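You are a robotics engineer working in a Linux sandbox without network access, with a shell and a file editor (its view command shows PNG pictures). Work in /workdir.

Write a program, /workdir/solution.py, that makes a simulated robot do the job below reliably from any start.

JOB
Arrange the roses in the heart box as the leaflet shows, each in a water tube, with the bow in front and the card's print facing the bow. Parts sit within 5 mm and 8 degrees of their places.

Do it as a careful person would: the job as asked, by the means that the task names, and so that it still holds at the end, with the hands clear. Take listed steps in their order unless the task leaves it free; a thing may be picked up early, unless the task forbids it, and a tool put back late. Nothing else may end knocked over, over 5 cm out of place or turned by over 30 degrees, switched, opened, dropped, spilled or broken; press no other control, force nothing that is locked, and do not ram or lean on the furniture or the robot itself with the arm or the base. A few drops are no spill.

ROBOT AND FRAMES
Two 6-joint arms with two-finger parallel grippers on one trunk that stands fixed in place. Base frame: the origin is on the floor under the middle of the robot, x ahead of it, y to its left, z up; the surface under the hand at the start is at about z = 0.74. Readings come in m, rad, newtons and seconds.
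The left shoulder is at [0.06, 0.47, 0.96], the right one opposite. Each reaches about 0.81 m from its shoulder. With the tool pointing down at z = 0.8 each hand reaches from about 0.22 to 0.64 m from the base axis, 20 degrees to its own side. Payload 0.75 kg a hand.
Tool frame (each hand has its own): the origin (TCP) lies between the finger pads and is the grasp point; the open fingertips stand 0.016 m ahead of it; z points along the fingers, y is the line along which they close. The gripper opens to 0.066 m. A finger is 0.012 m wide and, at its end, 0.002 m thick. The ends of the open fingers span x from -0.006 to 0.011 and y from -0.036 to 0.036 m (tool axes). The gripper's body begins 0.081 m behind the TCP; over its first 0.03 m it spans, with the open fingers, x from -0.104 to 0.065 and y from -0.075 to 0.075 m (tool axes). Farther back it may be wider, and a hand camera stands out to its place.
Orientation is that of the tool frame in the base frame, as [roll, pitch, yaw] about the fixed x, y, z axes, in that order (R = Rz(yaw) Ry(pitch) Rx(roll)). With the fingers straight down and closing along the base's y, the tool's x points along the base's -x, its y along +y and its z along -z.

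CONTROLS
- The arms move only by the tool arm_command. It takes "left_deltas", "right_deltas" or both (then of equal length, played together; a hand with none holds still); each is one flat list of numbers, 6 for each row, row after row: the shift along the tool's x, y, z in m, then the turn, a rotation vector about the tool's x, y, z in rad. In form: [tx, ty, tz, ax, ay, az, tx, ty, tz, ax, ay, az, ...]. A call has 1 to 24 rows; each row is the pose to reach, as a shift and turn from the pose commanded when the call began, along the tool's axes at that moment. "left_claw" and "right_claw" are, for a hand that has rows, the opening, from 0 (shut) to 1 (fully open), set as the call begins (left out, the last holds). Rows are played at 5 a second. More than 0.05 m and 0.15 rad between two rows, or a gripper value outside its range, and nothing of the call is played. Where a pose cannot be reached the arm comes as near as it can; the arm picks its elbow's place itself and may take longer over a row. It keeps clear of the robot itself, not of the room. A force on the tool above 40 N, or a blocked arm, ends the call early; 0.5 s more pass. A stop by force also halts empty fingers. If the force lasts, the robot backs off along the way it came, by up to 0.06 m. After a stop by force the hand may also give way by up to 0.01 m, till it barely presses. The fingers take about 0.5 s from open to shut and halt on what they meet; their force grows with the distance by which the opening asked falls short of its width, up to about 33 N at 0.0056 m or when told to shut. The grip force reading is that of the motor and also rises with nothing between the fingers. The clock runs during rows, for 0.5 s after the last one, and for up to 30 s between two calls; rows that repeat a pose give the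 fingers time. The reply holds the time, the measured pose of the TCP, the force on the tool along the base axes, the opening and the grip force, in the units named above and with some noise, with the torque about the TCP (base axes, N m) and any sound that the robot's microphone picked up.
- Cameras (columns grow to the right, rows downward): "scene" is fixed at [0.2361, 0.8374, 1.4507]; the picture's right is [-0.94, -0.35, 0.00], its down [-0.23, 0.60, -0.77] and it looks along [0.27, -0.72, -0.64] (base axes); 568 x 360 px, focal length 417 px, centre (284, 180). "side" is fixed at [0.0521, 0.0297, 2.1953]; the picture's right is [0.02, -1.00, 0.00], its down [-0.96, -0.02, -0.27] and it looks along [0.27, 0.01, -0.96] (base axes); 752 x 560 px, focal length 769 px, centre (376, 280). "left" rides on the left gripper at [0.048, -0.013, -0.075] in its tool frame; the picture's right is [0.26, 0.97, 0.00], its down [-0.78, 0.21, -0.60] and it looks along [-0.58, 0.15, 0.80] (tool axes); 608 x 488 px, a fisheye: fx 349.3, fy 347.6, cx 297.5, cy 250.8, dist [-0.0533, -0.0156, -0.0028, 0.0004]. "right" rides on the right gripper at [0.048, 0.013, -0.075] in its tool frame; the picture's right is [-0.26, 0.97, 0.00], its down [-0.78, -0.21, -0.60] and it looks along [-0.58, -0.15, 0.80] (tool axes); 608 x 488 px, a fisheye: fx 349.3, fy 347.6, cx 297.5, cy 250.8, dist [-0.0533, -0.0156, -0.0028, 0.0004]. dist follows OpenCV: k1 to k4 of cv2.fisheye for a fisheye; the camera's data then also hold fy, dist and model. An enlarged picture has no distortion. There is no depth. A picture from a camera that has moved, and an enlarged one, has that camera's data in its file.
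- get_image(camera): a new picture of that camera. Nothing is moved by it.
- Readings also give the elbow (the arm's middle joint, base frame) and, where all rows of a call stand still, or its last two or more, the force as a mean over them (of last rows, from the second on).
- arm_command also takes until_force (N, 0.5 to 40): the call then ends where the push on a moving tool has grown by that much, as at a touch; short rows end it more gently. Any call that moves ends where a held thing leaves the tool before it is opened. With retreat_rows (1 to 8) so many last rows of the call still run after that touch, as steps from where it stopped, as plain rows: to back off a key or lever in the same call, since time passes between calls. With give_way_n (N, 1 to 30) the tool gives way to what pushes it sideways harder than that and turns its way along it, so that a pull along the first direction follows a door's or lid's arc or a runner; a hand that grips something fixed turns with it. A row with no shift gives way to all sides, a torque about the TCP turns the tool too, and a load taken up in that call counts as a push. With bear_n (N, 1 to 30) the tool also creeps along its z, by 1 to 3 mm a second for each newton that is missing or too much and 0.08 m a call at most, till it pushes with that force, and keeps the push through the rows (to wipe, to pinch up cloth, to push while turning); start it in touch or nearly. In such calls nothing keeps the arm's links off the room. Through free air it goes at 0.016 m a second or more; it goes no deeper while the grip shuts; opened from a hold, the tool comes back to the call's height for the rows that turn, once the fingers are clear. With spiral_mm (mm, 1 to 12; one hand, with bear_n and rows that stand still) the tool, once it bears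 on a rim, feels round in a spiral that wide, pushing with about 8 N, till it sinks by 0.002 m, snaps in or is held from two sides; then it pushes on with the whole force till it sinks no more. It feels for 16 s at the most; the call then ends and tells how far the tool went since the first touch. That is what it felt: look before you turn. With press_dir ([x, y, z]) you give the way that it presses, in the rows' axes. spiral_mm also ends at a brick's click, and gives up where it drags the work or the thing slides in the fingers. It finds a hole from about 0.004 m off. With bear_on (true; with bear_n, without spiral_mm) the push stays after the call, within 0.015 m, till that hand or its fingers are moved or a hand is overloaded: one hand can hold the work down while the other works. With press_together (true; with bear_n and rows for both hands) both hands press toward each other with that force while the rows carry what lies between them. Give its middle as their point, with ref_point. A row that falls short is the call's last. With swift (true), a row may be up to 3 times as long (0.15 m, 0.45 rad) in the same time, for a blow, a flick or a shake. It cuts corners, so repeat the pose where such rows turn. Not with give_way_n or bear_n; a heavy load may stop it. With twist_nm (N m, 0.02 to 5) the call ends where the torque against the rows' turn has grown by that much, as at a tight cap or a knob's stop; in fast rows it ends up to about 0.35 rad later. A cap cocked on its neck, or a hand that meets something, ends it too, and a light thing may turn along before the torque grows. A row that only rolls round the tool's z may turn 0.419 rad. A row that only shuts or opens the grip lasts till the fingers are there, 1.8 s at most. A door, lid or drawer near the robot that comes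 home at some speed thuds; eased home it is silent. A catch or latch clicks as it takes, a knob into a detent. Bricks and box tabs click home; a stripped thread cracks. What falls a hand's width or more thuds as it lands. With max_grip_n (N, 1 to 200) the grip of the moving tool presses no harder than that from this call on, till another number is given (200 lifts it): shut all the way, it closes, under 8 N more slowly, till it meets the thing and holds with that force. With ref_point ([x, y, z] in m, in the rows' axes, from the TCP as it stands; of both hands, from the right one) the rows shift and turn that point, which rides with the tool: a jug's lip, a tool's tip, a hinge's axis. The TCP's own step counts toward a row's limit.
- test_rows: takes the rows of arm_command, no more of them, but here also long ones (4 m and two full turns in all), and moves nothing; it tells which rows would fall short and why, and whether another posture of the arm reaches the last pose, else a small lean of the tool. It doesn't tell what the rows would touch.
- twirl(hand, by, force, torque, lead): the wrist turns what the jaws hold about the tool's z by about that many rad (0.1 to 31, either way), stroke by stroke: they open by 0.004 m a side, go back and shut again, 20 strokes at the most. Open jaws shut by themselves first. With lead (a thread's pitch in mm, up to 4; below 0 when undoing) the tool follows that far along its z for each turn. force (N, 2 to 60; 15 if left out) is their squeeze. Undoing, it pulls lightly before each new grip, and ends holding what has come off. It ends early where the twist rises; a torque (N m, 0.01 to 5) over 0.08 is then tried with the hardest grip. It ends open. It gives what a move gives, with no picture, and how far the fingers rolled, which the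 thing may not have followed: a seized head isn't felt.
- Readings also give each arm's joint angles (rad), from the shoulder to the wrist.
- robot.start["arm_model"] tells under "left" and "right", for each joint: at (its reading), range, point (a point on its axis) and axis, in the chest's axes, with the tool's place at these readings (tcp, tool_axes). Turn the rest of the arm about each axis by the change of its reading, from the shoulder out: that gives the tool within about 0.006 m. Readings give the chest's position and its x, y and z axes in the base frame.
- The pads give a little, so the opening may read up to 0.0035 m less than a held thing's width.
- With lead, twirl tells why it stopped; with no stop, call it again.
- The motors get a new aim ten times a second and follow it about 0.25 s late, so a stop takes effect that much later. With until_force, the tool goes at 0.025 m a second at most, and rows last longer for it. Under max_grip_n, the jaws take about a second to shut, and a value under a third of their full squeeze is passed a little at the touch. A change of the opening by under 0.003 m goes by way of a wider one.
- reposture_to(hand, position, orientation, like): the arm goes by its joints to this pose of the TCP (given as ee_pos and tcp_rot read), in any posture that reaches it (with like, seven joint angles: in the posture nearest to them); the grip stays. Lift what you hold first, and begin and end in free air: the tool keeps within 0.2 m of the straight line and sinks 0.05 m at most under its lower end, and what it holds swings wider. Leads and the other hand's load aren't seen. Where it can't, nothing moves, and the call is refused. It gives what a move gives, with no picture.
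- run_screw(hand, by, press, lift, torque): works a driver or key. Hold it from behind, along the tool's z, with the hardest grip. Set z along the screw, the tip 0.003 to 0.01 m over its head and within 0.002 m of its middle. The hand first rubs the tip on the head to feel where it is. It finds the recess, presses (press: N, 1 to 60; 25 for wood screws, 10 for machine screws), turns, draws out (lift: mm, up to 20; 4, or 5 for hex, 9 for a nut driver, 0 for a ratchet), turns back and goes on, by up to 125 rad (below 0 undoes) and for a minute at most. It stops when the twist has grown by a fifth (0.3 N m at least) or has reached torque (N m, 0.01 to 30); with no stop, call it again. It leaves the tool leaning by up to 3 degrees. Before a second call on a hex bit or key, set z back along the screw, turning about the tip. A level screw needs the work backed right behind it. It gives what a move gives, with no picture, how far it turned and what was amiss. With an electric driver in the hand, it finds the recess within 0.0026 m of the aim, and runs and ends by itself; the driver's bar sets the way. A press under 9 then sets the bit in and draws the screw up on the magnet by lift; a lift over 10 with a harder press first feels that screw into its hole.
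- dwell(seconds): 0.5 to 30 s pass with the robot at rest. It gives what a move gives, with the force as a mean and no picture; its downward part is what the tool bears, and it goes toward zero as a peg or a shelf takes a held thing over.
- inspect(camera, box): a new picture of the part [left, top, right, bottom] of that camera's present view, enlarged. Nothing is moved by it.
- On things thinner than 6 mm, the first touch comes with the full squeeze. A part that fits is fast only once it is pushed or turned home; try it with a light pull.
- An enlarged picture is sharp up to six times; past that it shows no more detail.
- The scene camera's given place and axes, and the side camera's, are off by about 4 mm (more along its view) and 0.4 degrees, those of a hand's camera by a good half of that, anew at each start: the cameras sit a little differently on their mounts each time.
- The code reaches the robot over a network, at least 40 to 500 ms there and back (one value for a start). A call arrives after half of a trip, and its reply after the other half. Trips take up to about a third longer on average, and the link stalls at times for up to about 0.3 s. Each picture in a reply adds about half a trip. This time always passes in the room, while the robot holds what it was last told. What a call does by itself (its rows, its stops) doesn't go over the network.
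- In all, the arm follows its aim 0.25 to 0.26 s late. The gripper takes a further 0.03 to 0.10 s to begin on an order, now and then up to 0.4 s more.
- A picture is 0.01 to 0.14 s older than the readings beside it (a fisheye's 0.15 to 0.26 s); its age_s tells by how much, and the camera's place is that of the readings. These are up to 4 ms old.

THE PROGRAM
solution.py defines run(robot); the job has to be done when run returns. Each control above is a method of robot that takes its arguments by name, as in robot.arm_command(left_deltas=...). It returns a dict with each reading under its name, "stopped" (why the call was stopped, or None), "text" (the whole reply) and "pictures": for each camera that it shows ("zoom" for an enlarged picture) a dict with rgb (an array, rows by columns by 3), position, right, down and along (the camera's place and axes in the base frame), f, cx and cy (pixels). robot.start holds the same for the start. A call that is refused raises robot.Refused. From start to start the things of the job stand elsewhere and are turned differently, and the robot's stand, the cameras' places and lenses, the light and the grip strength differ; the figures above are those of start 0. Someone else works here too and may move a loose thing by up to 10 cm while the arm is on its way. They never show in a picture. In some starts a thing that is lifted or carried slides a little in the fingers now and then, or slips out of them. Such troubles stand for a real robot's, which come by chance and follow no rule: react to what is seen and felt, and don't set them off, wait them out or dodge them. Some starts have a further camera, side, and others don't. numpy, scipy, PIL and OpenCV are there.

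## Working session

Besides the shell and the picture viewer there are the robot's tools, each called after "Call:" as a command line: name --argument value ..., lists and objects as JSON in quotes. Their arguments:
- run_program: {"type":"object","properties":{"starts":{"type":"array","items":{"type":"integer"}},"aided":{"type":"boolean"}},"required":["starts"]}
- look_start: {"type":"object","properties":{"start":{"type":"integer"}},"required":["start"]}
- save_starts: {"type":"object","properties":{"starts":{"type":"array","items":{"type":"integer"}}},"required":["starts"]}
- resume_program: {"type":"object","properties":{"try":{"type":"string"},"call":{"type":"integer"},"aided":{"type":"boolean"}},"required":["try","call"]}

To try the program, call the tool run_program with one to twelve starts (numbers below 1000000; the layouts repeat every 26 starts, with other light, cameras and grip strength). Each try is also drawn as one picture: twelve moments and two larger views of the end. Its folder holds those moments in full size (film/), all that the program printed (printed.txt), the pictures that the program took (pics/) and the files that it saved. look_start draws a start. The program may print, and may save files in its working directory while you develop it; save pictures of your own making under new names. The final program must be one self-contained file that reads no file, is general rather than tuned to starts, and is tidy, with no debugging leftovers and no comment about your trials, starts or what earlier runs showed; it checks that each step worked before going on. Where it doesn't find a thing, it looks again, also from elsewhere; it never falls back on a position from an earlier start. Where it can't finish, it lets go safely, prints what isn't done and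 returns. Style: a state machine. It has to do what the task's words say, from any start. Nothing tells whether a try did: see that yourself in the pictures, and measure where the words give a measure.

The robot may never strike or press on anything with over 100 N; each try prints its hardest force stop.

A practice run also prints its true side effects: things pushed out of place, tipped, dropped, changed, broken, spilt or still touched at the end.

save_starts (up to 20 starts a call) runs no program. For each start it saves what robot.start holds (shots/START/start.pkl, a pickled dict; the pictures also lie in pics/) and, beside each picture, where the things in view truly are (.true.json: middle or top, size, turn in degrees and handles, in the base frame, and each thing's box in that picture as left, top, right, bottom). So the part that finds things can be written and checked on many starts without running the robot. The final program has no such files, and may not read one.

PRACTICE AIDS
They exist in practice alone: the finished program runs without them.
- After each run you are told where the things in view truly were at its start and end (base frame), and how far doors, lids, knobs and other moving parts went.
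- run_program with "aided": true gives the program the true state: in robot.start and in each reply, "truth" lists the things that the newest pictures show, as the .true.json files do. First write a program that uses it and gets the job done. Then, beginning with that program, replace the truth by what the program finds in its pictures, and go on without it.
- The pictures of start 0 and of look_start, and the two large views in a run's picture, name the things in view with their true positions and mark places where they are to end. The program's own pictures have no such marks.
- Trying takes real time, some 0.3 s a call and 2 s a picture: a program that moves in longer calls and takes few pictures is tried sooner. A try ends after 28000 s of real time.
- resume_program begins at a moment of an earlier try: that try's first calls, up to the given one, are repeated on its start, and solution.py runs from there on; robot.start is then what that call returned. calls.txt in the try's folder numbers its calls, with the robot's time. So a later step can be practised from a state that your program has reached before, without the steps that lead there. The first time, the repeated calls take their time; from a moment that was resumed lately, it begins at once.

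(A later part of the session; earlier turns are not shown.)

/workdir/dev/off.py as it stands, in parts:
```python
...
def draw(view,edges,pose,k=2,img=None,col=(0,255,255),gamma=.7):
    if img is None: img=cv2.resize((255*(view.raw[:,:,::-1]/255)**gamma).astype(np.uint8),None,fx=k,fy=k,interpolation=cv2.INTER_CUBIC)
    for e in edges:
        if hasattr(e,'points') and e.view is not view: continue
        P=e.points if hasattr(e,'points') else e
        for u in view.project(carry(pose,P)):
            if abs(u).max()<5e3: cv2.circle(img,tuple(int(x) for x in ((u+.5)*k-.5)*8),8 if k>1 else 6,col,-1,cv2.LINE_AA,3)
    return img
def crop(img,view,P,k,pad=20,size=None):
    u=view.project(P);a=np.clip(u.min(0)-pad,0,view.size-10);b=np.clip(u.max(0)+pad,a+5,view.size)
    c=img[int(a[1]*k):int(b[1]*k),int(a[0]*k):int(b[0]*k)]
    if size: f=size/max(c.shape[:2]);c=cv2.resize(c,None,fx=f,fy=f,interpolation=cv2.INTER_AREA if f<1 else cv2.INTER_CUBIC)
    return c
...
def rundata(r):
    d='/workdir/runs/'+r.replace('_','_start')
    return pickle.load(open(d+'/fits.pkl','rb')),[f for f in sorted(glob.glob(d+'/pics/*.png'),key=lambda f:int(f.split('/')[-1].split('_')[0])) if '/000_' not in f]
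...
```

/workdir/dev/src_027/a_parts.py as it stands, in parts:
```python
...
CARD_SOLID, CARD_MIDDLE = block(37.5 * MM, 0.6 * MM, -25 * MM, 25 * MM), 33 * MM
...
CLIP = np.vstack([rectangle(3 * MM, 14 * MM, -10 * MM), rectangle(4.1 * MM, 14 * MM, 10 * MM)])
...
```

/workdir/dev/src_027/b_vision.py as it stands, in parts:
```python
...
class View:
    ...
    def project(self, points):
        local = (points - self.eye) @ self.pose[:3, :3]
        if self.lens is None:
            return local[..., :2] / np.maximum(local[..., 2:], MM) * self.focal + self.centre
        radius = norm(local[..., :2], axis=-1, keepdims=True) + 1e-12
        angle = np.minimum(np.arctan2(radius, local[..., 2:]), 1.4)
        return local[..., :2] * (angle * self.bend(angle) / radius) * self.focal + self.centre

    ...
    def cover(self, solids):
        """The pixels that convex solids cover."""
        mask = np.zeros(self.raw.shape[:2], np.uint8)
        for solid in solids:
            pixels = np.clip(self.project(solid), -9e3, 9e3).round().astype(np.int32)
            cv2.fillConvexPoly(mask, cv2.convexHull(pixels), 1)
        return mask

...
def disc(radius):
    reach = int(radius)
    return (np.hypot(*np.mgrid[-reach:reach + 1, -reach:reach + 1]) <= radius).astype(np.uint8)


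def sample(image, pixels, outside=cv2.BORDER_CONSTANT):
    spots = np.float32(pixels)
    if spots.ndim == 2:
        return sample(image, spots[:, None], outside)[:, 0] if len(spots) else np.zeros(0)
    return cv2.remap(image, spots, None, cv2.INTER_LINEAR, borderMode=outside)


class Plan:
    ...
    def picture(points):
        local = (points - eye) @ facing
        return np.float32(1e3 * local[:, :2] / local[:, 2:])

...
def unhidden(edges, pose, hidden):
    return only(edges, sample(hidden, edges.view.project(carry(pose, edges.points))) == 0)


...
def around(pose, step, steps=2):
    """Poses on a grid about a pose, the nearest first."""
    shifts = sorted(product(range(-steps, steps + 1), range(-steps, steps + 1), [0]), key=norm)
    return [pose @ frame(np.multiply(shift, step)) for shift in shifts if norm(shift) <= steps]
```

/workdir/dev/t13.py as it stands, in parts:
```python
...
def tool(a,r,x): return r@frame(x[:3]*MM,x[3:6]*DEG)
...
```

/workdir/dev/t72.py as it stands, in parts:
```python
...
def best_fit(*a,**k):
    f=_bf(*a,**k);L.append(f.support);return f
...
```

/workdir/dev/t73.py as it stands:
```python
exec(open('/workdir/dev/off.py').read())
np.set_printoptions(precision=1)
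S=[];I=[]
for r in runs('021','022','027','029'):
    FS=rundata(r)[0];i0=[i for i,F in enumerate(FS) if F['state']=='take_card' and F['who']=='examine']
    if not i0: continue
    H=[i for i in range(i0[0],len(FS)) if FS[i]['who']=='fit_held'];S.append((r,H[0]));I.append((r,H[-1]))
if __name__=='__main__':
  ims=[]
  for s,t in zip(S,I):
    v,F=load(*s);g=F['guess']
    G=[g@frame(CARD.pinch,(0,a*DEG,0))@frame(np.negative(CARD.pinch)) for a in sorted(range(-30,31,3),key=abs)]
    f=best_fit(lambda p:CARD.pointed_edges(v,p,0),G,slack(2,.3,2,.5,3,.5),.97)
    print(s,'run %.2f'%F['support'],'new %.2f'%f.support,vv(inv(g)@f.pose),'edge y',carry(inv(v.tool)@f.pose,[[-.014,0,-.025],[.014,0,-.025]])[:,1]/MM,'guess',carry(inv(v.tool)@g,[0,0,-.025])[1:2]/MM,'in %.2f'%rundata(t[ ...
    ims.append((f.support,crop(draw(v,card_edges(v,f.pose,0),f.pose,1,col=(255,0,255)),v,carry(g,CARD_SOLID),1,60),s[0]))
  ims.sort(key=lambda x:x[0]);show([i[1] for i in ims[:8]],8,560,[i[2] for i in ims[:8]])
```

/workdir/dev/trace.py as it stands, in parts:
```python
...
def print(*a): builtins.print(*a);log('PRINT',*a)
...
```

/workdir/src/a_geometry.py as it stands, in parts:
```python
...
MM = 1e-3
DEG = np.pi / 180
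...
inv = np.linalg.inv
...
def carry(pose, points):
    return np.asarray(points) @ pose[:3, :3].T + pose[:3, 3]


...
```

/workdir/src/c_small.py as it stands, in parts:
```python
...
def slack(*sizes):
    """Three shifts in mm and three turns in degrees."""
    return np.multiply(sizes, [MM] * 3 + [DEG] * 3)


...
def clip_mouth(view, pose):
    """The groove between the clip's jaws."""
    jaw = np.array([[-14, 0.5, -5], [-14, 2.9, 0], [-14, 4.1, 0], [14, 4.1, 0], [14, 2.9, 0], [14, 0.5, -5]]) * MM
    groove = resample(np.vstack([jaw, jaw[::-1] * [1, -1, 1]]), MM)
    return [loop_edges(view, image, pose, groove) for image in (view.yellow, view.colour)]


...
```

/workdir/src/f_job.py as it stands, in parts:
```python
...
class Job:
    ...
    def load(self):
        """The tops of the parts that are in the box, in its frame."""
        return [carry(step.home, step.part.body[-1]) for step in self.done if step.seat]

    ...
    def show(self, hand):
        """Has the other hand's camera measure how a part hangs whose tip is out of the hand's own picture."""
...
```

View /workdir/out/a.png

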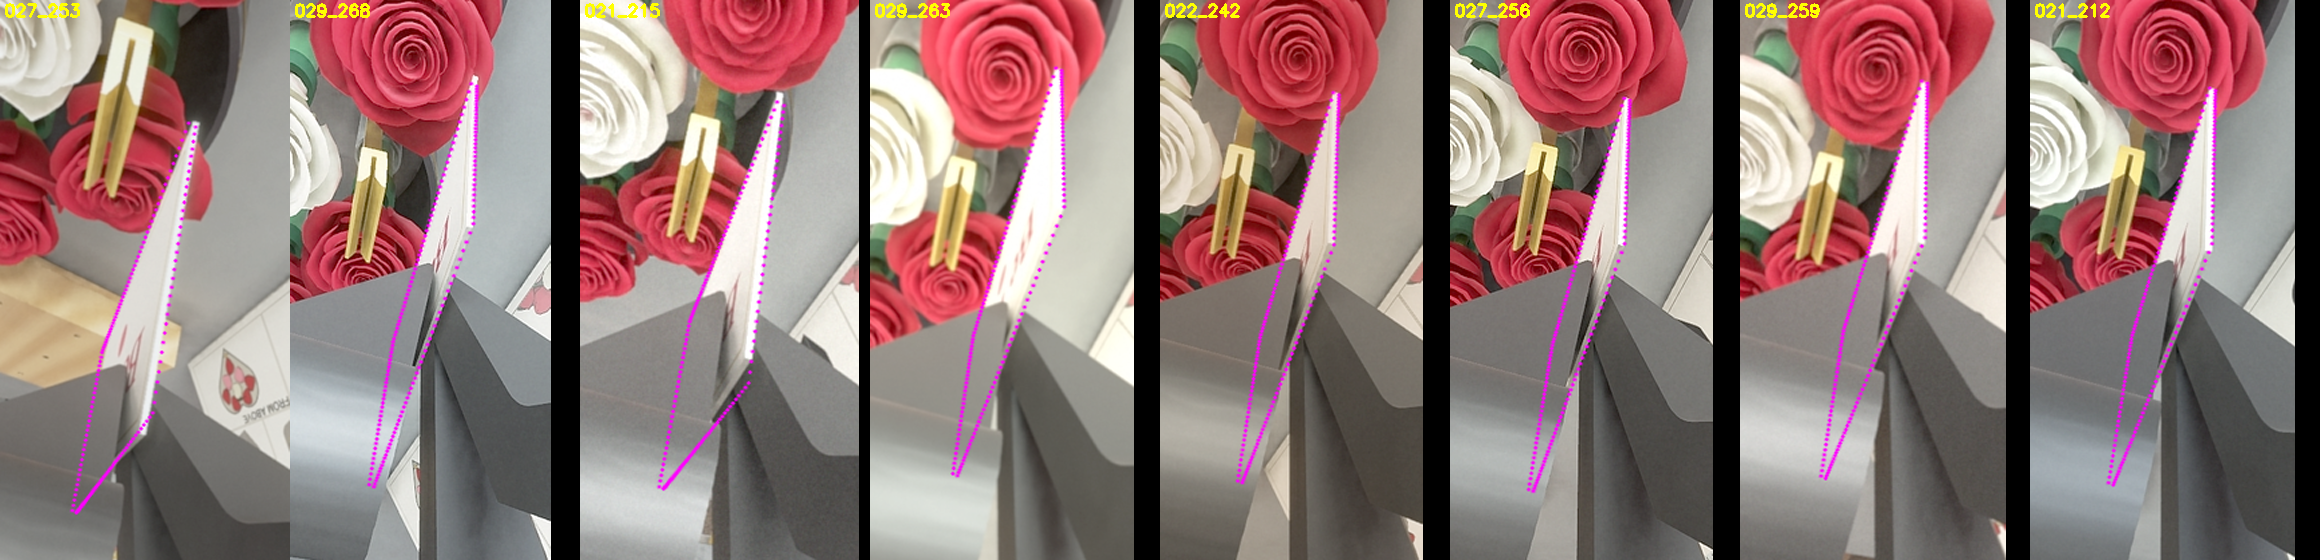

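```bash
cd /workdir && cat > dev/t74.py <<'E'
exec(open('/workdir/dev/t73.py').read().split("if __name__")[0])
for s in S:
    v,F=load(*s);h=inv(v.tool)@F['guess']
    if abs(carry(h,[0,0,-.025])[1])>.0007: print(s,h[:3,3]/MM,h[:3,1]/DEG,v.picture.get('age_s'))
E
python3 dev/t74.py; grep -A9 "STATE take_card" runs/021_start216/log.txt | cut -c1-110
```

```text
('021_215', 246) [-1.5 -0.9 20.7] [-0.1 57.3 -0.1] 0.252
('021_216', 244) [-3.2 -1.3 21.5] [-0.  57.3  0.5] 0.216
('022_228', 291) [ 2.8 -0.9 23.9] [-0.3 57.3 -0.2] 0.167
('027_255', 255) [-3.1 -0.7 25.1] [ 0.3 57.3  0.5] 0.195
('029_265', 258) [ 1.7 -1.1 25. ] [ 0.1 57.3 -0.1] 0.193
STATE take_card the card t=963 call 593 cpu 94 MB 273
  TEXT 968.7 stops so far: 1, the hardest at 40 N
  TEXT 969.6 stops so far: 1, the hardest at 40 N
  TEXT 973.1 stops so far: 1, the hardest at 40 N
    fit#243 examine sup 0.95 n 102 [ 0.1  4.4 -0.   1.7  0.9  0. ]
  TEXT 974.8 stops so far: 1, the hardest at 40 N
    settle [ 0.7  0.6  0.2 -0.1  0.1  0.2]
  TEXT 976.9 stops so far: 1, the hardest at 40 N
    grip 0.0
  TEXT 978.3 stops so far: 1, the hardest at 40 N
```

```bash
cd /workdir && cat > dev/t74.py <<'E'
exec(open('/workdir/dev/t73.py').read().split("if __name")[0])
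ims=[]
for s,t in zip(S,I):
    v0,F0=load(*s);h=inv(v0.tool)@F0['guess'];h[1,3]=0
    v,F=load(*t);card=v.tool@h;FS=rundata(t[0])[0];mouth=FS[t[1]-1]['pose']
    hidden=cv2.dilate(v.cover([carry(card,CARD_SOLID)]),disc(4))
    shape=lambda pose:[unhidden(e,pose,hidden) for e in clip_mouth(v,pose)]
    f=best_fit(shape,around(mouth,4*MM,3),slack(4,4,0,0,0,0))
    print(t,'%.2f'%f.support,f.count,(inv(card)@f.pose)[:3,3]/MM,(inv(mouth)@f.pose)[:2,3]/MM)
    ims.append((f.support-(t[0]=='029_265'),crop(draw(v,shape(f.pose),f.pose,1,col=(255,0,255)),v,carry(mouth,CLIP[:,[1,0,2]]),1,70),s[0]))
ims.sort(key=lambda x:x[0]);show([i[1] for i in ims[:12]],6,330,[i[2] for i in ims[:12]])
E
python3 dev/t74.py
```

```text
('021_212', 250) 0.84 58 [-10.   -1.1 -12.6] [-10.6  -2.2]
('021_214', 253) 0.88 44 [  1.1  -2.2 -12.9] [ 1.7 -1.6]
('021_215', 248) 0.64 82 [ -9.8  -2.2 -12.1] [-11.6  -2.4]
('021_216', 246) 0.80 58 [ -5.8  -0.8 -13.9] [-6.2  0.2]
('021_217', 246) 0.74 64 [-17.1  -0.8 -11.3] [-15.3  -1.9]
('021_218', 251) 0.87 38 [  0.4  -1.2 -13.5] [ 0.2 -1.4]
('021_219', 265) 0.83 38 [  1.   -1.5 -12.4] [ 0.3 -0.4]
('021_220', 237) 0.71 82 [-12.2  -2.2 -11.9] [-13.9  -1.6]
('021_221', 241) 0.56 80 [-16.4  -2.2 -11.1] [-16.7  -1.5]
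('022_222', 297) 0.81 56 [ -3.6  -1.9 -11.6] [-5.9 -2. ]
('022_223', 302) 0.71 80 [-13.5  -1.8 -13. ] [-13.5  -2.2]
('022_224', 302) 0.75 74 [-11.1  -1.4 -12.1] [-6.6 -1.1]
('022_225', 297) 0.80 74 [-14.7  -1.4 -13.5] [-17.7  -0.2]
('022_226', 296) 0.85 28 [  3.9  -0.2 -11.3] [-0.2  0.4]
('022_227', 293) 0.83 66 [-11.2  -1.2 -14.3] [-8.3 -0.6]
('022_228', 293) 0.73 74 [ -9.   -1.6 -13.4] [-8.7 -1.1]
('022_239', 303) 0.74 74 [-13.1  -1.6 -11.8] [-13.5  -1.6]
('022_242', 293) 0.80 48 [ -8.5  -0.9 -10.6] [-10.9  -1.3]
('022_246', 274) 0.63 84 [-15.1  -2.5 -11. ] [-14.9  -0.6]
('027_11', 257) 0.81 68 [-10.3  -0.4 -16.2] [0.3 0.9]
('027_209', 257) 0.83 46 [ -4.2  -1.6 -11.1] [-5.9 -3. ]
('027_250', 265) 0.79 64 [ -8.9  -1.4 -12.3] [-9.6 -1.7]
('027_251', 267) 0.58 84 [-16.   -2.3 -12.7] [-16.1  -1.6]
('027_252', 262) 0.86 38 [  2.7  -2.1 -11.5] [ 0.5 -1.4]
('027_253', 256) 0.63 68 [-18.6  -2.7  -6.2] [-18.1  -1.7]
('027_254', 259) 0.41 168 [ -0.2 -11.4 -11.5] [ -1.1 -12.3]
('027_255', 257) 0.85 46 [  2.1  -1.9 -12.6] [ 1.5 -1.8]
('027_256', 258) 0.87 52 [ -3.   -0.4 -17.4] [ 0.  -1.1]
('027_257', 259) 0.86 62 [ -1.2  -1.5 -12. ] [-3.7 -1.7]
('029_258', 253) 0.73 78 [-11.1  -1.5 -12.5] [-12.3  -2. ]
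('029_259', 253) 0.69 58 [-10.9  -1.6 -12.4] [-11.6  -2. ]
('029_260', 259) 0.67 82 [-15.6  -2.1 -14.4] [-15.  -1.]
('029_262', 264) 0.83 28 [  7.5  -1.3 -14.1] [ 8.  -0.6]
('029_263', 261) 0.63 74 [-11.3  -1.1 -10.5] [-11.   -1.7]
('029_265', 264) 0.52 168 [ -4.8 -11.1 -10.8] [-0.5 -6.8]
('029_268', 268) 0.71 76 [-10.9  -1.4 -15.6] [-10.1  -0.7]
('029_270', 253) 0.93 46 [ -0.9  -1.7 -14.3] [ 0.9 -2.2]
('029_271', 244) 0.84 42 [ -2.7  -1.4 -12.5] [-4.5 -2.3]
('029_272', 242) 0.67 76 [-15.3  -1.9 -11.2] [-12.7  -1.4]
```

View /workdir/out/a.png

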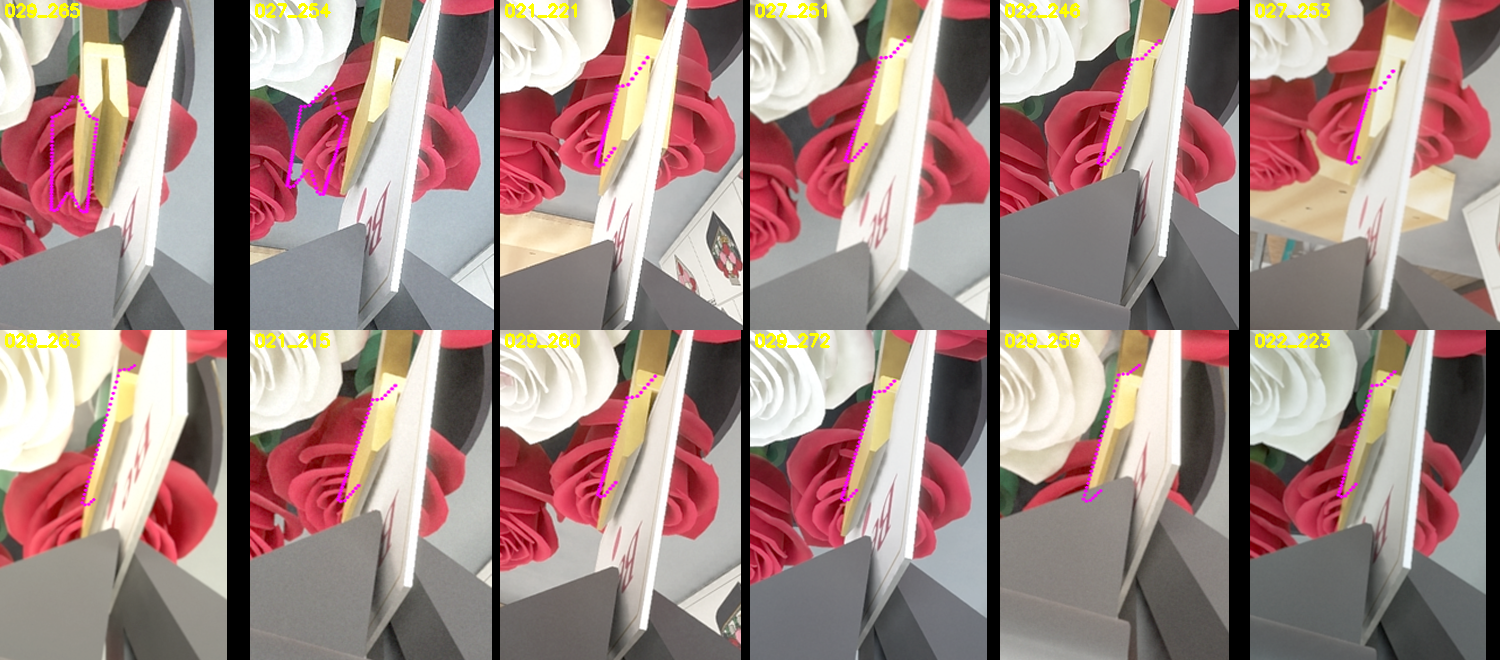

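```bash
cd /workdir && cat > dev/t74.py <<'E'
exec(open('/workdir/dev/t73.py').read().split("if __name")[0])
for s,t in zip(S,I):
    v0,F0=load(*s);h=inv(v0.tool)@F0['guess'];h[1,3]=0
    v,F=load(*t);card=v.tool@h;FS=rundata(t[0])[0];mouth=FS[t[1]-1]['pose']
    m=carry(inv(card),mouth[:3,3])*[1,0,1]
    pr=[np.median(sample(v.yellow,v.project(carry(card,m+np.array([[x,y,0] for x in range(-10,6)])*MM)))) for y in range(-11,1)]
    print(t[0][4:].ljust(3),' '.join('%3d'%(100*p) for p in pr))
E
python3 dev/t74.py
```

```text
212 -15 -16 -16 -16 -15 -15  46  62  49  21  15   5
214 -21 -20 -19 -17 -15  44  65  67  64  33  14   4
215 -26 -24 -20 -21 -23  14  75  75  57  19  18   6
216 -13 -16 -17 -16 -15 -13  27  67  55  23  18  10
217   7   4  -1  -3  -1  -1  22  63  45  13   2   0
218 -10  -5  -3   0  -1  -3  39  51  60  35  22   7
219  10   6   0 -12  -8  -1  44  69  50  20   9   5
220 -24 -23 -21 -24 -24   2  72  73  59  20  22   5
221 -26 -24 -23 -24 -25 -20  34  79  59  29  19   8
222 -16 -12 -14 -16 -18   5  65  69  48  23  15   3
223 -22 -17 -17 -22 -24 -10  61  68  52  17  15   7
224 -22 -18 -19 -19 -18 -15  45  69  54  30  18   5
225 -25 -26 -26 -24 -23 -23   7  73  71  38  18  12
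226 -13 -12 -10  -6  -3   0   0  43  50  14   2   2
227 -25 -23 -20 -17 -17 -20  33  65  39  20  17   7
228 -20 -15 -14 -20 -23  -8  69  71  40  19  15   6
239 -24 -23 -27 -25 -22  -7  50  70  40  17  14   8
242   9   4   5   2   2   2   3   3   3   3   3   2
246 -25 -27 -25 -23 -24  12  74  68  27  13   9   4
11   13  16  15  16  17  19  27  56  45  16  14  15
209  -8 -10 -17 -20 -22  -4  62  62  31   2   0   0
250  -6  -7  -5 -12 -15 -11  54  58  66  35  21   5
251 -25 -28 -23 -22 -23 -19  59  76  74  47  26  16
252 -15 -14 -11 -13 -10  41  65  68  27   3   0  -1
253  27  19  12  10  13  39  56  58  31  22   7   0
254 -30 -28 -27 -24 -24 -25  54  68  56  18  16   7
255 -20  -8 -10 -10 -15  19  60  68  49  31  16   5
256 -16 -16 -20 -20 -17 -13 -13  57  62  33  20  10
257 -21 -19 -15 -13 -19 -11  66  71  54  21  14   7
258 -21 -21 -17 -19 -17 -13  55  63  40  20  15   7
259  -1 -10 -13 -11  -7   2  56  53  24   4   3   3
260 -27 -27 -25 -25 -25 -21  60  68  44  17  14   8
262  -8  -7  -4   3   0  -2  35  37  61  28  16   5
263 -10 -10 -12 -13 -16 -18  37  65  68  28  17   4
265  66  70  71  80  75  81  85  85  73  45  15   7
268  -8 -11  -9 -17 -18 -15  62  67  60  29  19   5
270 -17 -14 -12  -6  -4  14  69  67  57  35  20   4
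271  -3  -4   0  -6  -4  -1  43  41  37   5   5   4
272 -26 -27 -25 -26 -25 -18  62  68  55  16  12   6
```

```bash
cd /workdir; ls; wc -l src/*; cat dev/mk.sh; cat src/c_small.py
```

```text
__pycache__
dev
out
pics
runs
shots
solution.py
src
start0
   94 src/a_geometry.py
   95 src/a_parts.py
  151 src/b_arm.py
  320 src/b_vision.py
  145 src/c_find.py
  237 src/c_small.py
   41 src/d_calibrate.py
  218 src/e_hand.py
  534 src/f_job.py
 1835 total
#!/bin/bash
# usage: mk.sh [extra files]
cd /workdir; for f in src/*.py; do cat $f; echo; echo; done > solution.py; for f in "$@"; do cat $f; done >> solution.py; python3 -m py_compile solution.py
# ---------------------------------------------------------------- the parts that the fingers take

@dataclass(eq=False)
class Part:
    """A part's frame has z up its length; `edges` gives its outline from some height above its tip up."""
    name: str
    length: float  # from the origin down to the tip
    top: float  # from the origin up
    width: float  # between the fingers
    body: list = ()  # convex solids, from the tip up
    edges: Callable = None
    play: tuple = None  # how far it may sit off in the fingers, in mm and degrees
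    rest: tuple = None  # and how far in its place
    sway: int = 30  # the widest swing between the fingers that is looked for
    pinch: tuple = (0, 0, 0)  # where it is gripped
    ahead: float = 4 * MM  # and how far that lies ahead of the tool's origin
    lean: float = 15 * DEG
    force: float = 25
    proof: float = 0.53  # the share of its outline that must be seen

    @property
    def opening(self):
        return self.width + 19 * MM

    def grasp(self, turn=0.0, lean=None):
        """The tool's pose in the part's frame."""
        return tool_pose(self.pinch, turn, self.lean if lean is None else lean) @ frame((-2.5 * MM, 0, -self.ahead))

    def ends(self, pose, hidden=0.0):
        return carry(pose, [UP * self.top, UP * (hidden - self.length)])

    def pointed_edges(self, view, pose, hidden):
        """The outline with its lower end counted several times, since only that shows a swing toward the camera."""
        outline, *others = self.edges(view, pose, hidden)
        down = unit(np.diff(view.project(self.ends(pose)), axis=0)[0])
        end = only(outline, (outline.normals @ down > 0.5) & (outline.points[:, 2] < hidden - self.length + 6 * MM))
        return [outline] + others + [end] * (len(outline.points) // (2 * len(end.points) + 1))


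def slack(*sizes):
    """Three shifts in mm and three turns in degrees."""
    return np.multiply(sizes, [MM] * 3 + [DEG] * 3)


def tube_edges(view, pose, hidden):
    top = loop_edges(view, view.colour, pose, circle(9.65 * MM, 75 * MM - TUBE.length))
    return [outline_edges(view, view.green, pose, tube_solids(-UP * TUBE.length, hidden), 1.5 * MM), top]


def stalk_edges(view, pose, hidden):
    outline = outline_edges(view, view.leafy, pose, [stalk_solid(-UP * ROSE.length, hidden)], MM)
    return visible([only(outline, outline.points[:, 2] < hidden + 55 * MM - ROSE.length)], pose, [bloom_solid(-UP * ROSE.length, 3 * MM)])


def holder_edges(view, pose, hidden):
    outline = outline_edges(view, view.yellow if hidden > 15 * MM else view.brass, pose, [stick_solid(HOLDER.length, hidden), CLIP], 1.5 * MM)
    return [outline, outline._replace(image=view.colour)]


def bow_edges(view, pose, hidden):
    """The loops of a bow that stands in a hole, else its stick."""
    if hidden > 15 * MM:
        outline = outline_edges(view, view.colour, pose, [BOW_KNOT, BOW_LOOP, BOW_LOOP * [-1, 1, 1], stick_solid(BOW.length)], 1.5 * MM)
        hems = [loop_edges(view, view.colour, pose, resample(BOW_HEM * [side, 1, 1], 1.5 * MM)) for side in (1, -1)]
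        return [only(outline, outline.points[:, 2] > -8 * MM)] + [only(hem, abs(hem.points[:, 0]) > 14 * MM) for hem in hems]
    outline = outline_edges(view, view.brass, pose, [stick_solid(BOW.length, hidden)], 1.2 * MM)
    return visible([outline, outline._replace(image=view.colour)], pose, [BOW_CROWN * 1.05])


def card_edges(view, pose, hidden):
    outline = outline_edges(view, view.colour, pose, [CARD_SOLID], 1.5 * MM)
    return [only(outline, outline.points[:, 2] > hidden - CARD.length - MM)]


def print_edges(view, pose, hidden):
    border = loop_edges(view, view.yellow, pose, resample(CARD_BORDER, 1.5 * MM))
    dot = loop_edges(view, view.rosy, pose, CARD_DOT)
    return card_edges(view, pose, hidden) + [only(edges, edges.points[:, 2] > hidden - CARD.length) for edges in [border] + [dot] * 4]


INSERT = Part("insert", 0, 40 * MM, 23 * MM, pinch=(0, 0, 33 * MM), ahead=6 * MM, force=200)
STAND = Part("card block", 0, 58 * MM, 39 * MM, pinch=(0, 0, 14 * MM), ahead=9 * MM)
TUBE = Part("tube", 69 * MM, 6 * MM, 18 * MM, tube_solids(-UP * 69 * MM), tube_edges,
            play=(0, 0.5, 2, 1.5, 4, 0), rest=(0, 1, 5, 0.5, 0, 0), ahead=3 * MM)
HOLDER = Part("card holder", 135 * MM, 10 * MM, 27 * MM, [stick_solid(135 * MM), CLIP], holder_edges,
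              play=(0, 0.5, 2, 1.5, 4, 2), rest=(1, 1, 4, 0.5, 0.5, 3), ahead=5 * MM, proof=0.56)
BOW = Part("bow", 107 * MM, 3 * MM, 13 * MM, [stick_solid(107 * MM), BOW_CROWN], bow_edges,
           play=(0, 0.7, 0, 1.5, 4, 1), rest=(2, 1, 5, 0.5, 0, 3), ahead=6 * MM, lean=22 * DEG, proof=0.63)
ROSE = Part("rose", 109 * MM, 14 * MM, 45 * MM, [stalk_solid(-UP * 109 * MM), bloom_solid(-UP * 109 * MM, 2 * MM)], stalk_edges,
            play=(0, 1.5, 0, 4, 5, 0), lean=18 * DEG, force=8, proof=0.38)
CARD = Part("card", 25 * MM, 25 * MM, 1.3 * MM, [CARD_SOLID], card_edges,
            play=(1, 0.3, 1, 1, 0.5, 1), rest=(4, 5, 5, 1, 5, 2), sway=0, pinch=(-12 * MM, 0, 16 * MM))


# A mouth's frame has its origin in the middle of its rim.

def socket_mouth(view, pose):
    return [loop_edges(view, -view.light, pose, circle(8 * MM, -2.5 * MM, count=40))]


def square_mouth(view, pose):
    return [loop_edges(view, view.light, pose, resample(rectangle(6.2 * MM, 6.2 * MM, 0), MM)),
            loop_edges(view, -view.light, pose, resample(rectangle(3.3 * MM, 3.3 * MM, -2 * MM), MM))]


def rack_mouth(view, pose):
    return [loop_edges(view, -view.light, pose, circle(8.5 * MM, 0, count=60))]


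def cap_mouth(view, pose):
    outline = outline_edges(view, view.green, pose, tube_solids(-UP * 75 * MM, 50 * MM), 1.5 * MM)
    return [only(outline, outline.points[:, 2] > -24 * MM), loop_edges(view, -view.light, pose, circle(3.4 * MM, -4 * MM, count=16))]


def clip_mouth(view, pose):
    """The groove between the clip's jaws."""
    jaw = np.array([[-14, 0.5, -5], [-14, 2.9, 0], [-14, 4.1, 0], [14, 4.1, 0], [14, 2.9, 0], [14, 0.5, -5]]) * MM
    groove = resample(np.vstack([jaw, jaw[::-1] * [1, -1, 1]]), MM)
    return [loop_edges(view, image, pose, groove) for image in (view.yellow, view.colour)]


# How a part goes into a mouth: how far above it is steered, how deep it is let go, how deep it comes to rest,
# how far from the middle it may seem to enter, and how far aside the tool waits, so that the part does not hide the mouth.
Seat = namedtuple("Seat", "edges hover release depth leeway aside", defaults=[(-6 * MM, 0, 0)])
SOCKET = Seat(socket_mouth, 28 * MM, 18 * MM, 37 * MM, 7 * MM)
SQUARE = Seat(square_mouth, 20 * MM, 25 * MM, 45 * MM, 7 * MM, (-9 * MM, 0, 0))
CAP = Seat(cap_mouth, 25 * MM, 57 * MM, 69 * MM, None, (-9 * MM, 0, 0))
LEAN = 37 * DEG  # of a rose in a hole of the tube rack
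RACK_HOLE = Seat(rack_mouth, 25 * MM, 19 * MM, 20 * MM, 12 * MM)
SLOT = Seat(clip_mouth, 30 * MM, 16 * MM, 16 * MM, 6 * MM, (16 * MM, 12 * MM, 0))


def find_mouth(view, mouth, seat, screens):
    """Fits a mouth of which some solids hide a part; None if it is not there."""
    hidden = cv2.dilate(view.cover(screens), disc(4))
    fit = best_fit(lambda pose: [unhidden(edges, pose, hidden) for edges in seat.edges(view, pose)], around(mouth, 4 * MM, 3), slack(4, 4, 0, 0, 0, 0))
    return fit.pose if fit.support > 0.55 and fit.count >= 16 else None


def find_print(view, card, hidden):
    """A card that shows its print, in the plane of a given pose; None if it is not there."""
    guesses = [card @ frame((x * MM, 0, z * MM)) for z in (0, 5, -5, 10, 15) for x in sorted(range(-25, 26, 5), key=abs)]
    fit = best_fit(lambda pose: print_edges(view, pose, hidden), guesses, slack(*CARD.rest), 0.78, reaches=np.multiply((5, 3, 2, 1.5, 1), MM))
    if fit.support < 0.52 or not shows_print(view, fit.pose):
        return None
    eye, middle = carry(inv(card), [view.eye, fit.pose[:3, 3]])[:, 1]
    return shifted(fit.pose, (view.eye - fit.pose[:3, 3]) * middle / (middle - eye))


def card_in_clip(view, card):
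    """From the printed side: where the clip would have the card, and where the card is; None if either is not there."""
    face = resample(np.array([[14, -3, -20], [14, -3.5, 0], [-14, -3.5, 0], [-14, -3, -20]]) * MM, MM) + UP * (SLOT.depth - CARD.length)
    home = best_fit(lambda pose: [loop_edges(view, image, pose, face) for image in (view.yellow, view.colour)],
                    around(card, 5 * MM, 3), slack(4, 4, 2, 0, 0.5, 1))
    card = find_print(view, home.pose, 0) if home.support > 0.55 else None
    return None if card is None else (home.pose, card)


def leaning(mouth, lean=LEAN):
    """A rose at rest in a hole of the tube rack; the mouth's x lies along the diagonal in which it settles."""
    return propped(mouth @ frame((6.3 * MM, 0, 0), (0, lean, 0)))


def propped(pivot):
    """The rose that lies on a hole's rim at the pivot, with its tip against the far wall."""
    return raised(pivot, ROSE.length - 15.5 * MM / max(norm(pivot[:2, 2]), 0.5))


def find_standing(view, rose):
    """A rose in its rack, placed anew by its stalk unless the bloom hides that."""
    fit = best_fit(lambda pose: ROSE.pointed_edges(view, pose, 42 * MM), around(rose, 4 * MM), slack(4, 4, 0, 0.5, 0.5, 0))
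    return fit.pose if fit.support > 0.72 else rose


def find_leaning(view, mouth):
    """The rose in a hole of the tube rack, seen from aside; None if it is not there."""
    above = ROSE.length - 27 * MM
    pivots = [mouth @ frame((x * MM, 0, 0), (0, lean * DEG, 0)) for lean in (41, 49, 33, 57) for x in (6.3, 3, 10)]
    fit = best_fit(lambda pivot: [edges._replace(points=edges.points + UP * above) for edges in stalk_edges(view, raised(pivot, above), 29 * MM)],
                   pivots, slack(1.5, 0, 0, 0, 6, 0))
    return propped(fit.pose) if fit.support > 0.42 else None


def stalk_end(view, rose):
    """The pixel at which the streak of a stalk ends that runs out from under a bloom; it does not go on beyond a tube's cap."""
    start, tip = view.project(carry(rose, np.outer([0, -ROSE.length], UP)))
    angles = heading(tip - start) + np.arange(-30, 30, 0.4) * DEG
    pixels = start + np.arange(800)[:, None] * np.column_stack([np.cos(angles), np.sin(angles)])[:, None]
    gain = cv2.GaussianBlur(view.leafy, (0, 0), MM * view.scale(ROSE.ends(rose)[1])) - 0.22
    bloom = view.cover([carry(rose, bloom_solid(-UP * ROSE.length, 9 * MM))]) | (view.rosy > 0.2)
    gain = np.where(gain > 0, gain, (-0.08 - 0.3 * view.green) * (bloom == 0))
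    return pixels.reshape(-1, 2)[sample(gain, pixels).cumsum(1).argmax()]


def swung(view, rose, hidden):
    """A held rose, turned about the grip till its stalk ends where the picture shows that."""
    ray, eye = view.rays(stalk_end(view, rose)) @ rose[:3, :3], carry(inv(rose), view.eye)
    nearest = eye - ray * (eye @ ray)
    return rose @ frame(turn=swing(-UP, unit(nearest + ray * np.sqrt(max((ROSE.length - hidden) ** 2 - nearest @ nearest, 0)))))


def stalk_enters(view, rose, mouth):
    """Whether a stalk is seen to cover the hole in a tube's cap, and to end there."""
    hidden = cv2.dilate(view.cover(carry(rose, solid) for solid in ROSE.body), disc(4))
    hole = fit_shape(lambda pose: [unhidden(edges, pose, hidden) for edges in cap_mouth(view, pose)], mouth, slack(4, 4, 0, 0, 0, 0)).pose[:3, 3]
    start, middle = view.project(np.array([rose[:3, 3], hole]))
    leafy = sample(view.leafy, middle + np.outer(np.arange(1, 13) * MM * view.scale(hole), unit(middle - start)))
    return leafy[:4].min() > max(0.22, 1.7 * leafy[5:].min())


def tints(view, points):
    """For each colour of a rose, the share of the points that are seen to have it."""
    pixels = view.project(points)
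    pixels = pixels[sample(view.clear, pixels) > 0.9]
    if len(pixels) < 0.6 * len(points):
        return Counter()
    red, green, blue = sample(view.rgb, pixels).T + 5
    rosy = sample(view.rosy, pixels)
    pink, pale = np.mean((rosy > 0.2) & (green >= 0.42 * red)), np.mean((rosy < 0.2) & (blue > 0.72 * red) & (red > 0.85 * green))
    glare = min(np.mean((rosy < 0.2) & (sample(view.raw, pixels).max(1) > 245)), 2 * pink)
    return Counter(red=np.mean((rosy > 0.5) & (green < 0.42 * red)), pink=pink + glare, white=pale - glare,
                   stalk=np.mean(sample(view.leafy, pixels) > 0.25))


def patch(radius, z):
    return np.vstack([circle(radius * size, z) for size in (0.4, 0.75, 1)])


def shows_rose(view, rose, colour, hidden):
    """Whether a close picture shows a bloom of that colour there, with a stalk or other blooms below it."""
    foot = tints(view, carry(rose, np.vstack([patch(6 * MM, hidden - ROSE.length + z * MM) for z in range(0, 14, 2)])))
    return tints(view, carry(rose, patch(17 * MM, 7 * MM)))[colour] > 0.6 and (not foot or sum(foot.values()) > 0.05)


def shows_print(view, card):
    spots = np.array([[x, 0, z] for x in range(-28, 29) for z in range(-6, 16)]) * MM
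    return np.mean(sample(view.rosy, view.project(carry(card, spots))) > 0.3) > 0.05
```

```bash
cd /workdir; cat src/e_hand.py
```

```text
# ---------------------------------------------------------------- taking and seating parts

class Hand(Arm):
    """An arm that takes parts and seats them, steering by its camera."""

    CLEAR = TABLE + 0.175

    def __init__(self, robot, name):
        self.part = self.hold = self.origin = None
        self.clutter, self.askew = np.zeros((0, 3)), False
        super().__init__(robot, name)

    @property
    def held(self):
        return self.pose @ self.hold

    def strain(self, pose, gap=Arm.SPAN):
        """How awkward a pose is; over 1 it should not be used."""
        q = self.joints(pose)
        x, _, z = carry(pose, GRIPPER).T
        room = np.minimum(np.maximum(x - DECK_FRONT, z - DECK_TOP), z - TABLE).min()
        limits = [(norm(self.wrist(pose)) - self.STRETCH) * 100, (abs(q[5]) - 2.75) * 8, (abs(q[3]) - 1.7) * 3, (0.55 - q[4]) * 4,
                  (q[4] - 2.0) * 10, (q[1] - 1.15) * 20, (20 * MM - room) * 100,
                  (8 * MM - clearance(carry(inv(pose), self.clutter), gap)) * 200]
        return np.maximum(limits, 0).sum() + 0.02 * q[5] ** 2 + 0.3 * (1 + pose[2, 2])

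    def easiest_grasp(self, part, poses, turns, leans):
        """The grasp with the least strain at all the part's poses."""
        grasps = [part.grasp(turn * DEG, lean * DEG) for turn, lean in product(turns, leans)]
        return min(grasps, key=lambda grasp: sum(self.strain(pose @ grasp, part.opening) for pose in poses))

    def easiest_turn(self, part, pose, grasp, turns):
        """The least strain with which a round part is drawn from a pose, and the turn about its axis that gives it."""
        return min((max(self.strain(raised(spun(pose, turn), rise) @ grasp, part.opening) for rise in (0, 40 * MM)) + 0.05 * abs(np.sin(turn)), turn)
                   for turn in np.multiply(turns, DEG))

    def facing(self, point):
        return flat(*point[:2], self.bearing(point), point[2])

    def note(self, reply):
        super().note(reply)
        if self.part and (self.gap < self.part.width / 2 - MM or "left the tool" in str(reply["stopped"])):
            lost, self.part, self.command = self.part, None, self.read
            raise Trouble(f"the {lost.name} left the fingers")

    def clear_of(self, *poses):
        """Poses above those that are too low to travel at."""
        floor = self.CLEAR + max(self.part.length if self.part else 0, 45 * MM)
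        return [self.within_reach(at_height(pose, floor)) for pose in poses if pose[2, 3] < floor - 3 * MM]

    def travel(self, target, **options):
        """Goes up, across above everything on the table, and down to the target."""
        self.move(*self.clear_of(self.pose, target), self.within_reach(target), **options)

    def park(self):
        """Rests at its own side, with the middle of the table in the camera's view."""
        side = np.sign(self.shoulder[1])
        place = tool_pose((0.38, 0.38 * side, 1.06), -70 * DEG * side, 47 * DEG)
        if norm((self.pose - place)[:3, 3]) > 0.04:
            self.travel(place)

    def withdraw(self):
        """Rises from wherever a step broke off; empty fingers open first."""
        if not self.part:
            self.grip(self.gap + 12 * MM)
        elif self.clear_of(self.pose):
            self.move(self.within_reach(raised(self.held, 30 * MM) @ inv(self.hold)), speed=0.06, free=False)
        for pose in self.clear_of(self.pose):
            self.move(pose, speed=0.08, free=False)
        self.regain()

    def standoff(self, distance):
        """The tool's pose about a point that the camera sees between the open fingers, or clear of what they hold."""
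        seat = self.given_mount[:3, 3]
        return frame(-seat - distance * unit(np.array([45 if self.part else 15, 0, 15]) * MM - seat))

    def vantage(self, point, distance, turn=0.0, tilt=0.0):
        poses = [tool_pose(point, self.bearing(point) + turn, tilt + more * DEG) @ self.standoff(distance) for more in range(0, 42, 2)]
        return next((pose for pose in poses if self.reaches(pose)), poses[-1])

    def view_of(self, point, distance, turn=0.0, tilt=0.0, margin=None):
        self.travel(self.vantage(point, distance, turn, tilt), **({} if self.part else self.opening(self.SPAN)))
        view = self.look([point], margin) if margin else self.look()
        if self.part:
            view.clear *= 1 - view.cover(carry(self.held, solid) for solid in self.part.body)
        return view

    def view_of_face(self, card):
        return self.view_of(card[:3, 3], 0.18, heading(card[:, 1]) - self.bearing(card[:3, 3]), 20 * DEG, 65 * MM)

    def approach(self, part, pose, grasp):
        self.travel(raised(pose, 35 * MM) @ grasp, **self.opening(max(part.opening, 40 * MM)))

    def examine(self, part, pose, hidden):
        """Fits a part that stands in a hole, in a close picture; a card, which that shows on edge, only across its face."""
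        view, along = self.look(part.ends(pose, hidden), 40 * MM), 0 if part is CARD else 1
        fit = best_fit(lambda pose: part.edges(view, pose, hidden), around(pose, np.multiply((along, 1, 0), 5 * MM)),
                       slack(4 * along, 4, 0, 0.5, 0.5, part.rest[5]))
        if fit.support < part.proof:
            raise Trouble(f"the {part.name} is not where it should be")
        return fit.pose

    def misfit(self, part, home, hidden):
        """A part's pose in the frame of its place, from a close picture; None if it is not there."""
        view = self.look(part.ends(raised(home, 10 * MM), hidden), 40 * MM)
        guesses = [home @ frame((0, side * MM, rise)) for side in (0, -4, 4) for rise in np.arange(0, hidden - 5 * MM, 5 * MM)]
        fit = best_fit(lambda pose: part.edges(view, pose, hidden - (pose - home)[2, 3]), guesses, slack(*part.rest))
        return inv(home) @ fit.pose if fit.support > part.proof else None

    def take(self, part, pose, grasp, draw):
        """Comes down on a part, grips it and draws it out, a little outward, since the shoulder follows later than the wrist."""
        self.move(raised(pose, 22 * MM) @ grasp, pose @ grasp, speed=0.06, **self.opening(part.opening))
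        self.close_on(part, pose, grasp)
        self.move(self.within_reach(pose @ frame(draw * np.r_[0.15 * grasp[:2, 2], 1]) @ grasp), speed=0.06, free=False)
        if (inv(pose) @ self.held)[2, 3] < draw - 18 * MM:
            raise Trouble(f"the {part.name} sticks")

    def close_on(self, part, pose, grasp):
        self.settle(pose @ grasp, 1.2 * MM)
        self.grip(0, 6, max_grip_n=part.force)
        if abs(self.gap - part.width) > max(0.22 * part.width, 3 * MM):
            self.grip(part.opening)
            raise Trouble(f"the fingers missed the {part.name}")
        self.part, self.hold, self.origin, self.askew = part, inv(self.pose) @ pose, pose, False
        self.hold[1, 3] = 0

    def bring(self, *poses, **options):
        """Moves the held part through poses; gives how far it stays short of the last, along its axis."""
        self.move(*[pose @ inv(self.hold) for pose in poses], **options)
        return (inv(poses[-1]) @ self.held)[2, 3]

    def swings(self, widest):
        """The held part as it may have swung between the fingers."""
        across = range(-16, 17, 4) if self.part is ROSE else [0]
        turns = sorted(product(across, range(-widest, widest + 1, 3), [0]), key=lambda turn: np.hypot(2 * turn[0], turn[1]))
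        return [self.held @ frame(turn=np.multiply(turn, DEG)) for turn in turns]

    def fit_held(self, view, hidden):
        def shape(pose):
            return self.part.pointed_edges(view, pose, hidden)

        if self.part is ROSE:
            return best_fit(shape, [swung(view, self.held, hidden)], slack(*ROSE.play), reaches=(3 * MM, 1.5 * MM))
        return best_fit(shape, self.swings(self.part.sway), slack(*self.part.play))

    @property
    def sees_tip(self):
        return not self.askew and carry(self.hold, -UP * self.part.length)[0] < 50 * MM

    def sight(self, mouth, seat, screens):
        """Measures the held part and the mouth below it in one picture."""
        part = self.part
        view = self.look(np.vstack([carry(self.held, part.body[0]), mouth[:3, 3]]), 20 * MM)
        held = self.fit_held(view, 0)
        if held.support < 0.88 * part.proof:
            raise Trouble(f"the {part.name} sits wrong in the fingers")
        self.hold = inv(view.tool) @ held.pose
        screens = [carry(held.pose, solid) for solid in part.body] + [solid for solid in screens if solid[:, 2].max() > mouth[2, 3] + 5 * MM]
        return find_mouth(view, mouth, seat, screens)

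    def hover(self, mouth, seat):
        """Where the tool waits above a mouth."""
        return raised(mouth, self.part.length + seat.hover) @ inv(self.hold) @ frame(seat.aside)

    def enter(self, mouth, seat, screens=(), slant=np.eye(4)):
        """Steers the held part's tip into the mouth above which it hovers; gives the mouth as seen."""
        length, dip, sighted = self.part.length, 12 * MM, self.sees_tip
        self.askew = self.part is ROSE  # if a rose does not go in, it may have slid in its light grip
        for attempt in range(4):
            if attempt:
                self.move(*map(self.within_reach, [raised(self.held, seat.hover) @ inv(self.hold), self.hover(mouth @ slant, seat)]), speed=0.06)
            seen = self.sight(mouth, seat, screens) if sighted else mouth
            if seen is None:
                continue
            mouth, rim = seen, raised(seen @ slant, length)
            if norm(carry((self.hover(mouth @ slant, seat) - self.pose) @ self.hold, -UP * length)) > 12 * MM:
                continue
            self.bring(raised(rim, 11 * MM), raised(rim, 5 * MM), speed=0.05)
            self.settle(raised(rim, 5 * MM) @ inv(self.hold))
            short = self.bring(raised(rim, -dip), speed=0.025, free=False)
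            if short < 6 * MM and (not sighted or self.is_in(mouth, seat)):
                return mouth
            if self.askew and short > 2.5 * MM:
                break
        raise Trouble(f"the {self.part.name} does not go in")

    def is_in(self, mouth, seat):
        """Whether the held part is seen to end in a mouth, and not beside it."""
        view = self.look(self.part.ends(self.held), 30 * MM)
        if seat is CAP:
            return stalk_enters(view, self.held, mouth)
        hidden = self.part.length + carry(inv(self.held), mouth[:3, 3])[2]
        end = self.part.ends(self.fit_held(view, hidden - 3 * MM).pose, hidden)[1]
        return norm(view.on_level(view.project(end), mouth[2, 3]) - mouth[:3, 3]) < seat.leeway

    def let_go(self, gap, way):
        self.part = None
        self.grip(gap, 4)
        self.move(self.within_reach(shifted(self.pose, way)), speed=0.08)

    def put_back(self):
        """Lets a held part go where it was taken."""
        self.travel(raised(self.origin, 50 * MM) @ inv(self.hold))
        self.bring(raised(self.origin, 3 * MM), speed=0.03, free=False)
        self.let_go(self.gap + 13 * MM, self.origin[:3, 2] * 50 * MM)

    def seat(self, mouth, seat, screens):
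        """Puts the held part into the mouth above which it hovers, and lets go; gives the mouth as seen."""
        mouth = self.enter(mouth, seat, screens)
        self.bring(raised(mouth, self.part.length - seat.release), speed=0.04, free=False)
        self.let_go(self.gap + 13 * MM, UP * 35 * MM)
        return mouth

    def press(self, part, home, rise):
        """Pushes a part that stands proud home with the shut fingertips."""
        down = home @ tool_pose(UP * (part.top - 4 * MM), 0, 10 * DEG) @ frame((-3.5 * MM, 0, -15 * MM))
        self.travel(shifted(down, UP * (rise + 15 * MM)), **self.opening(0))
        self.move(down, speed=0.02, free=False)
```

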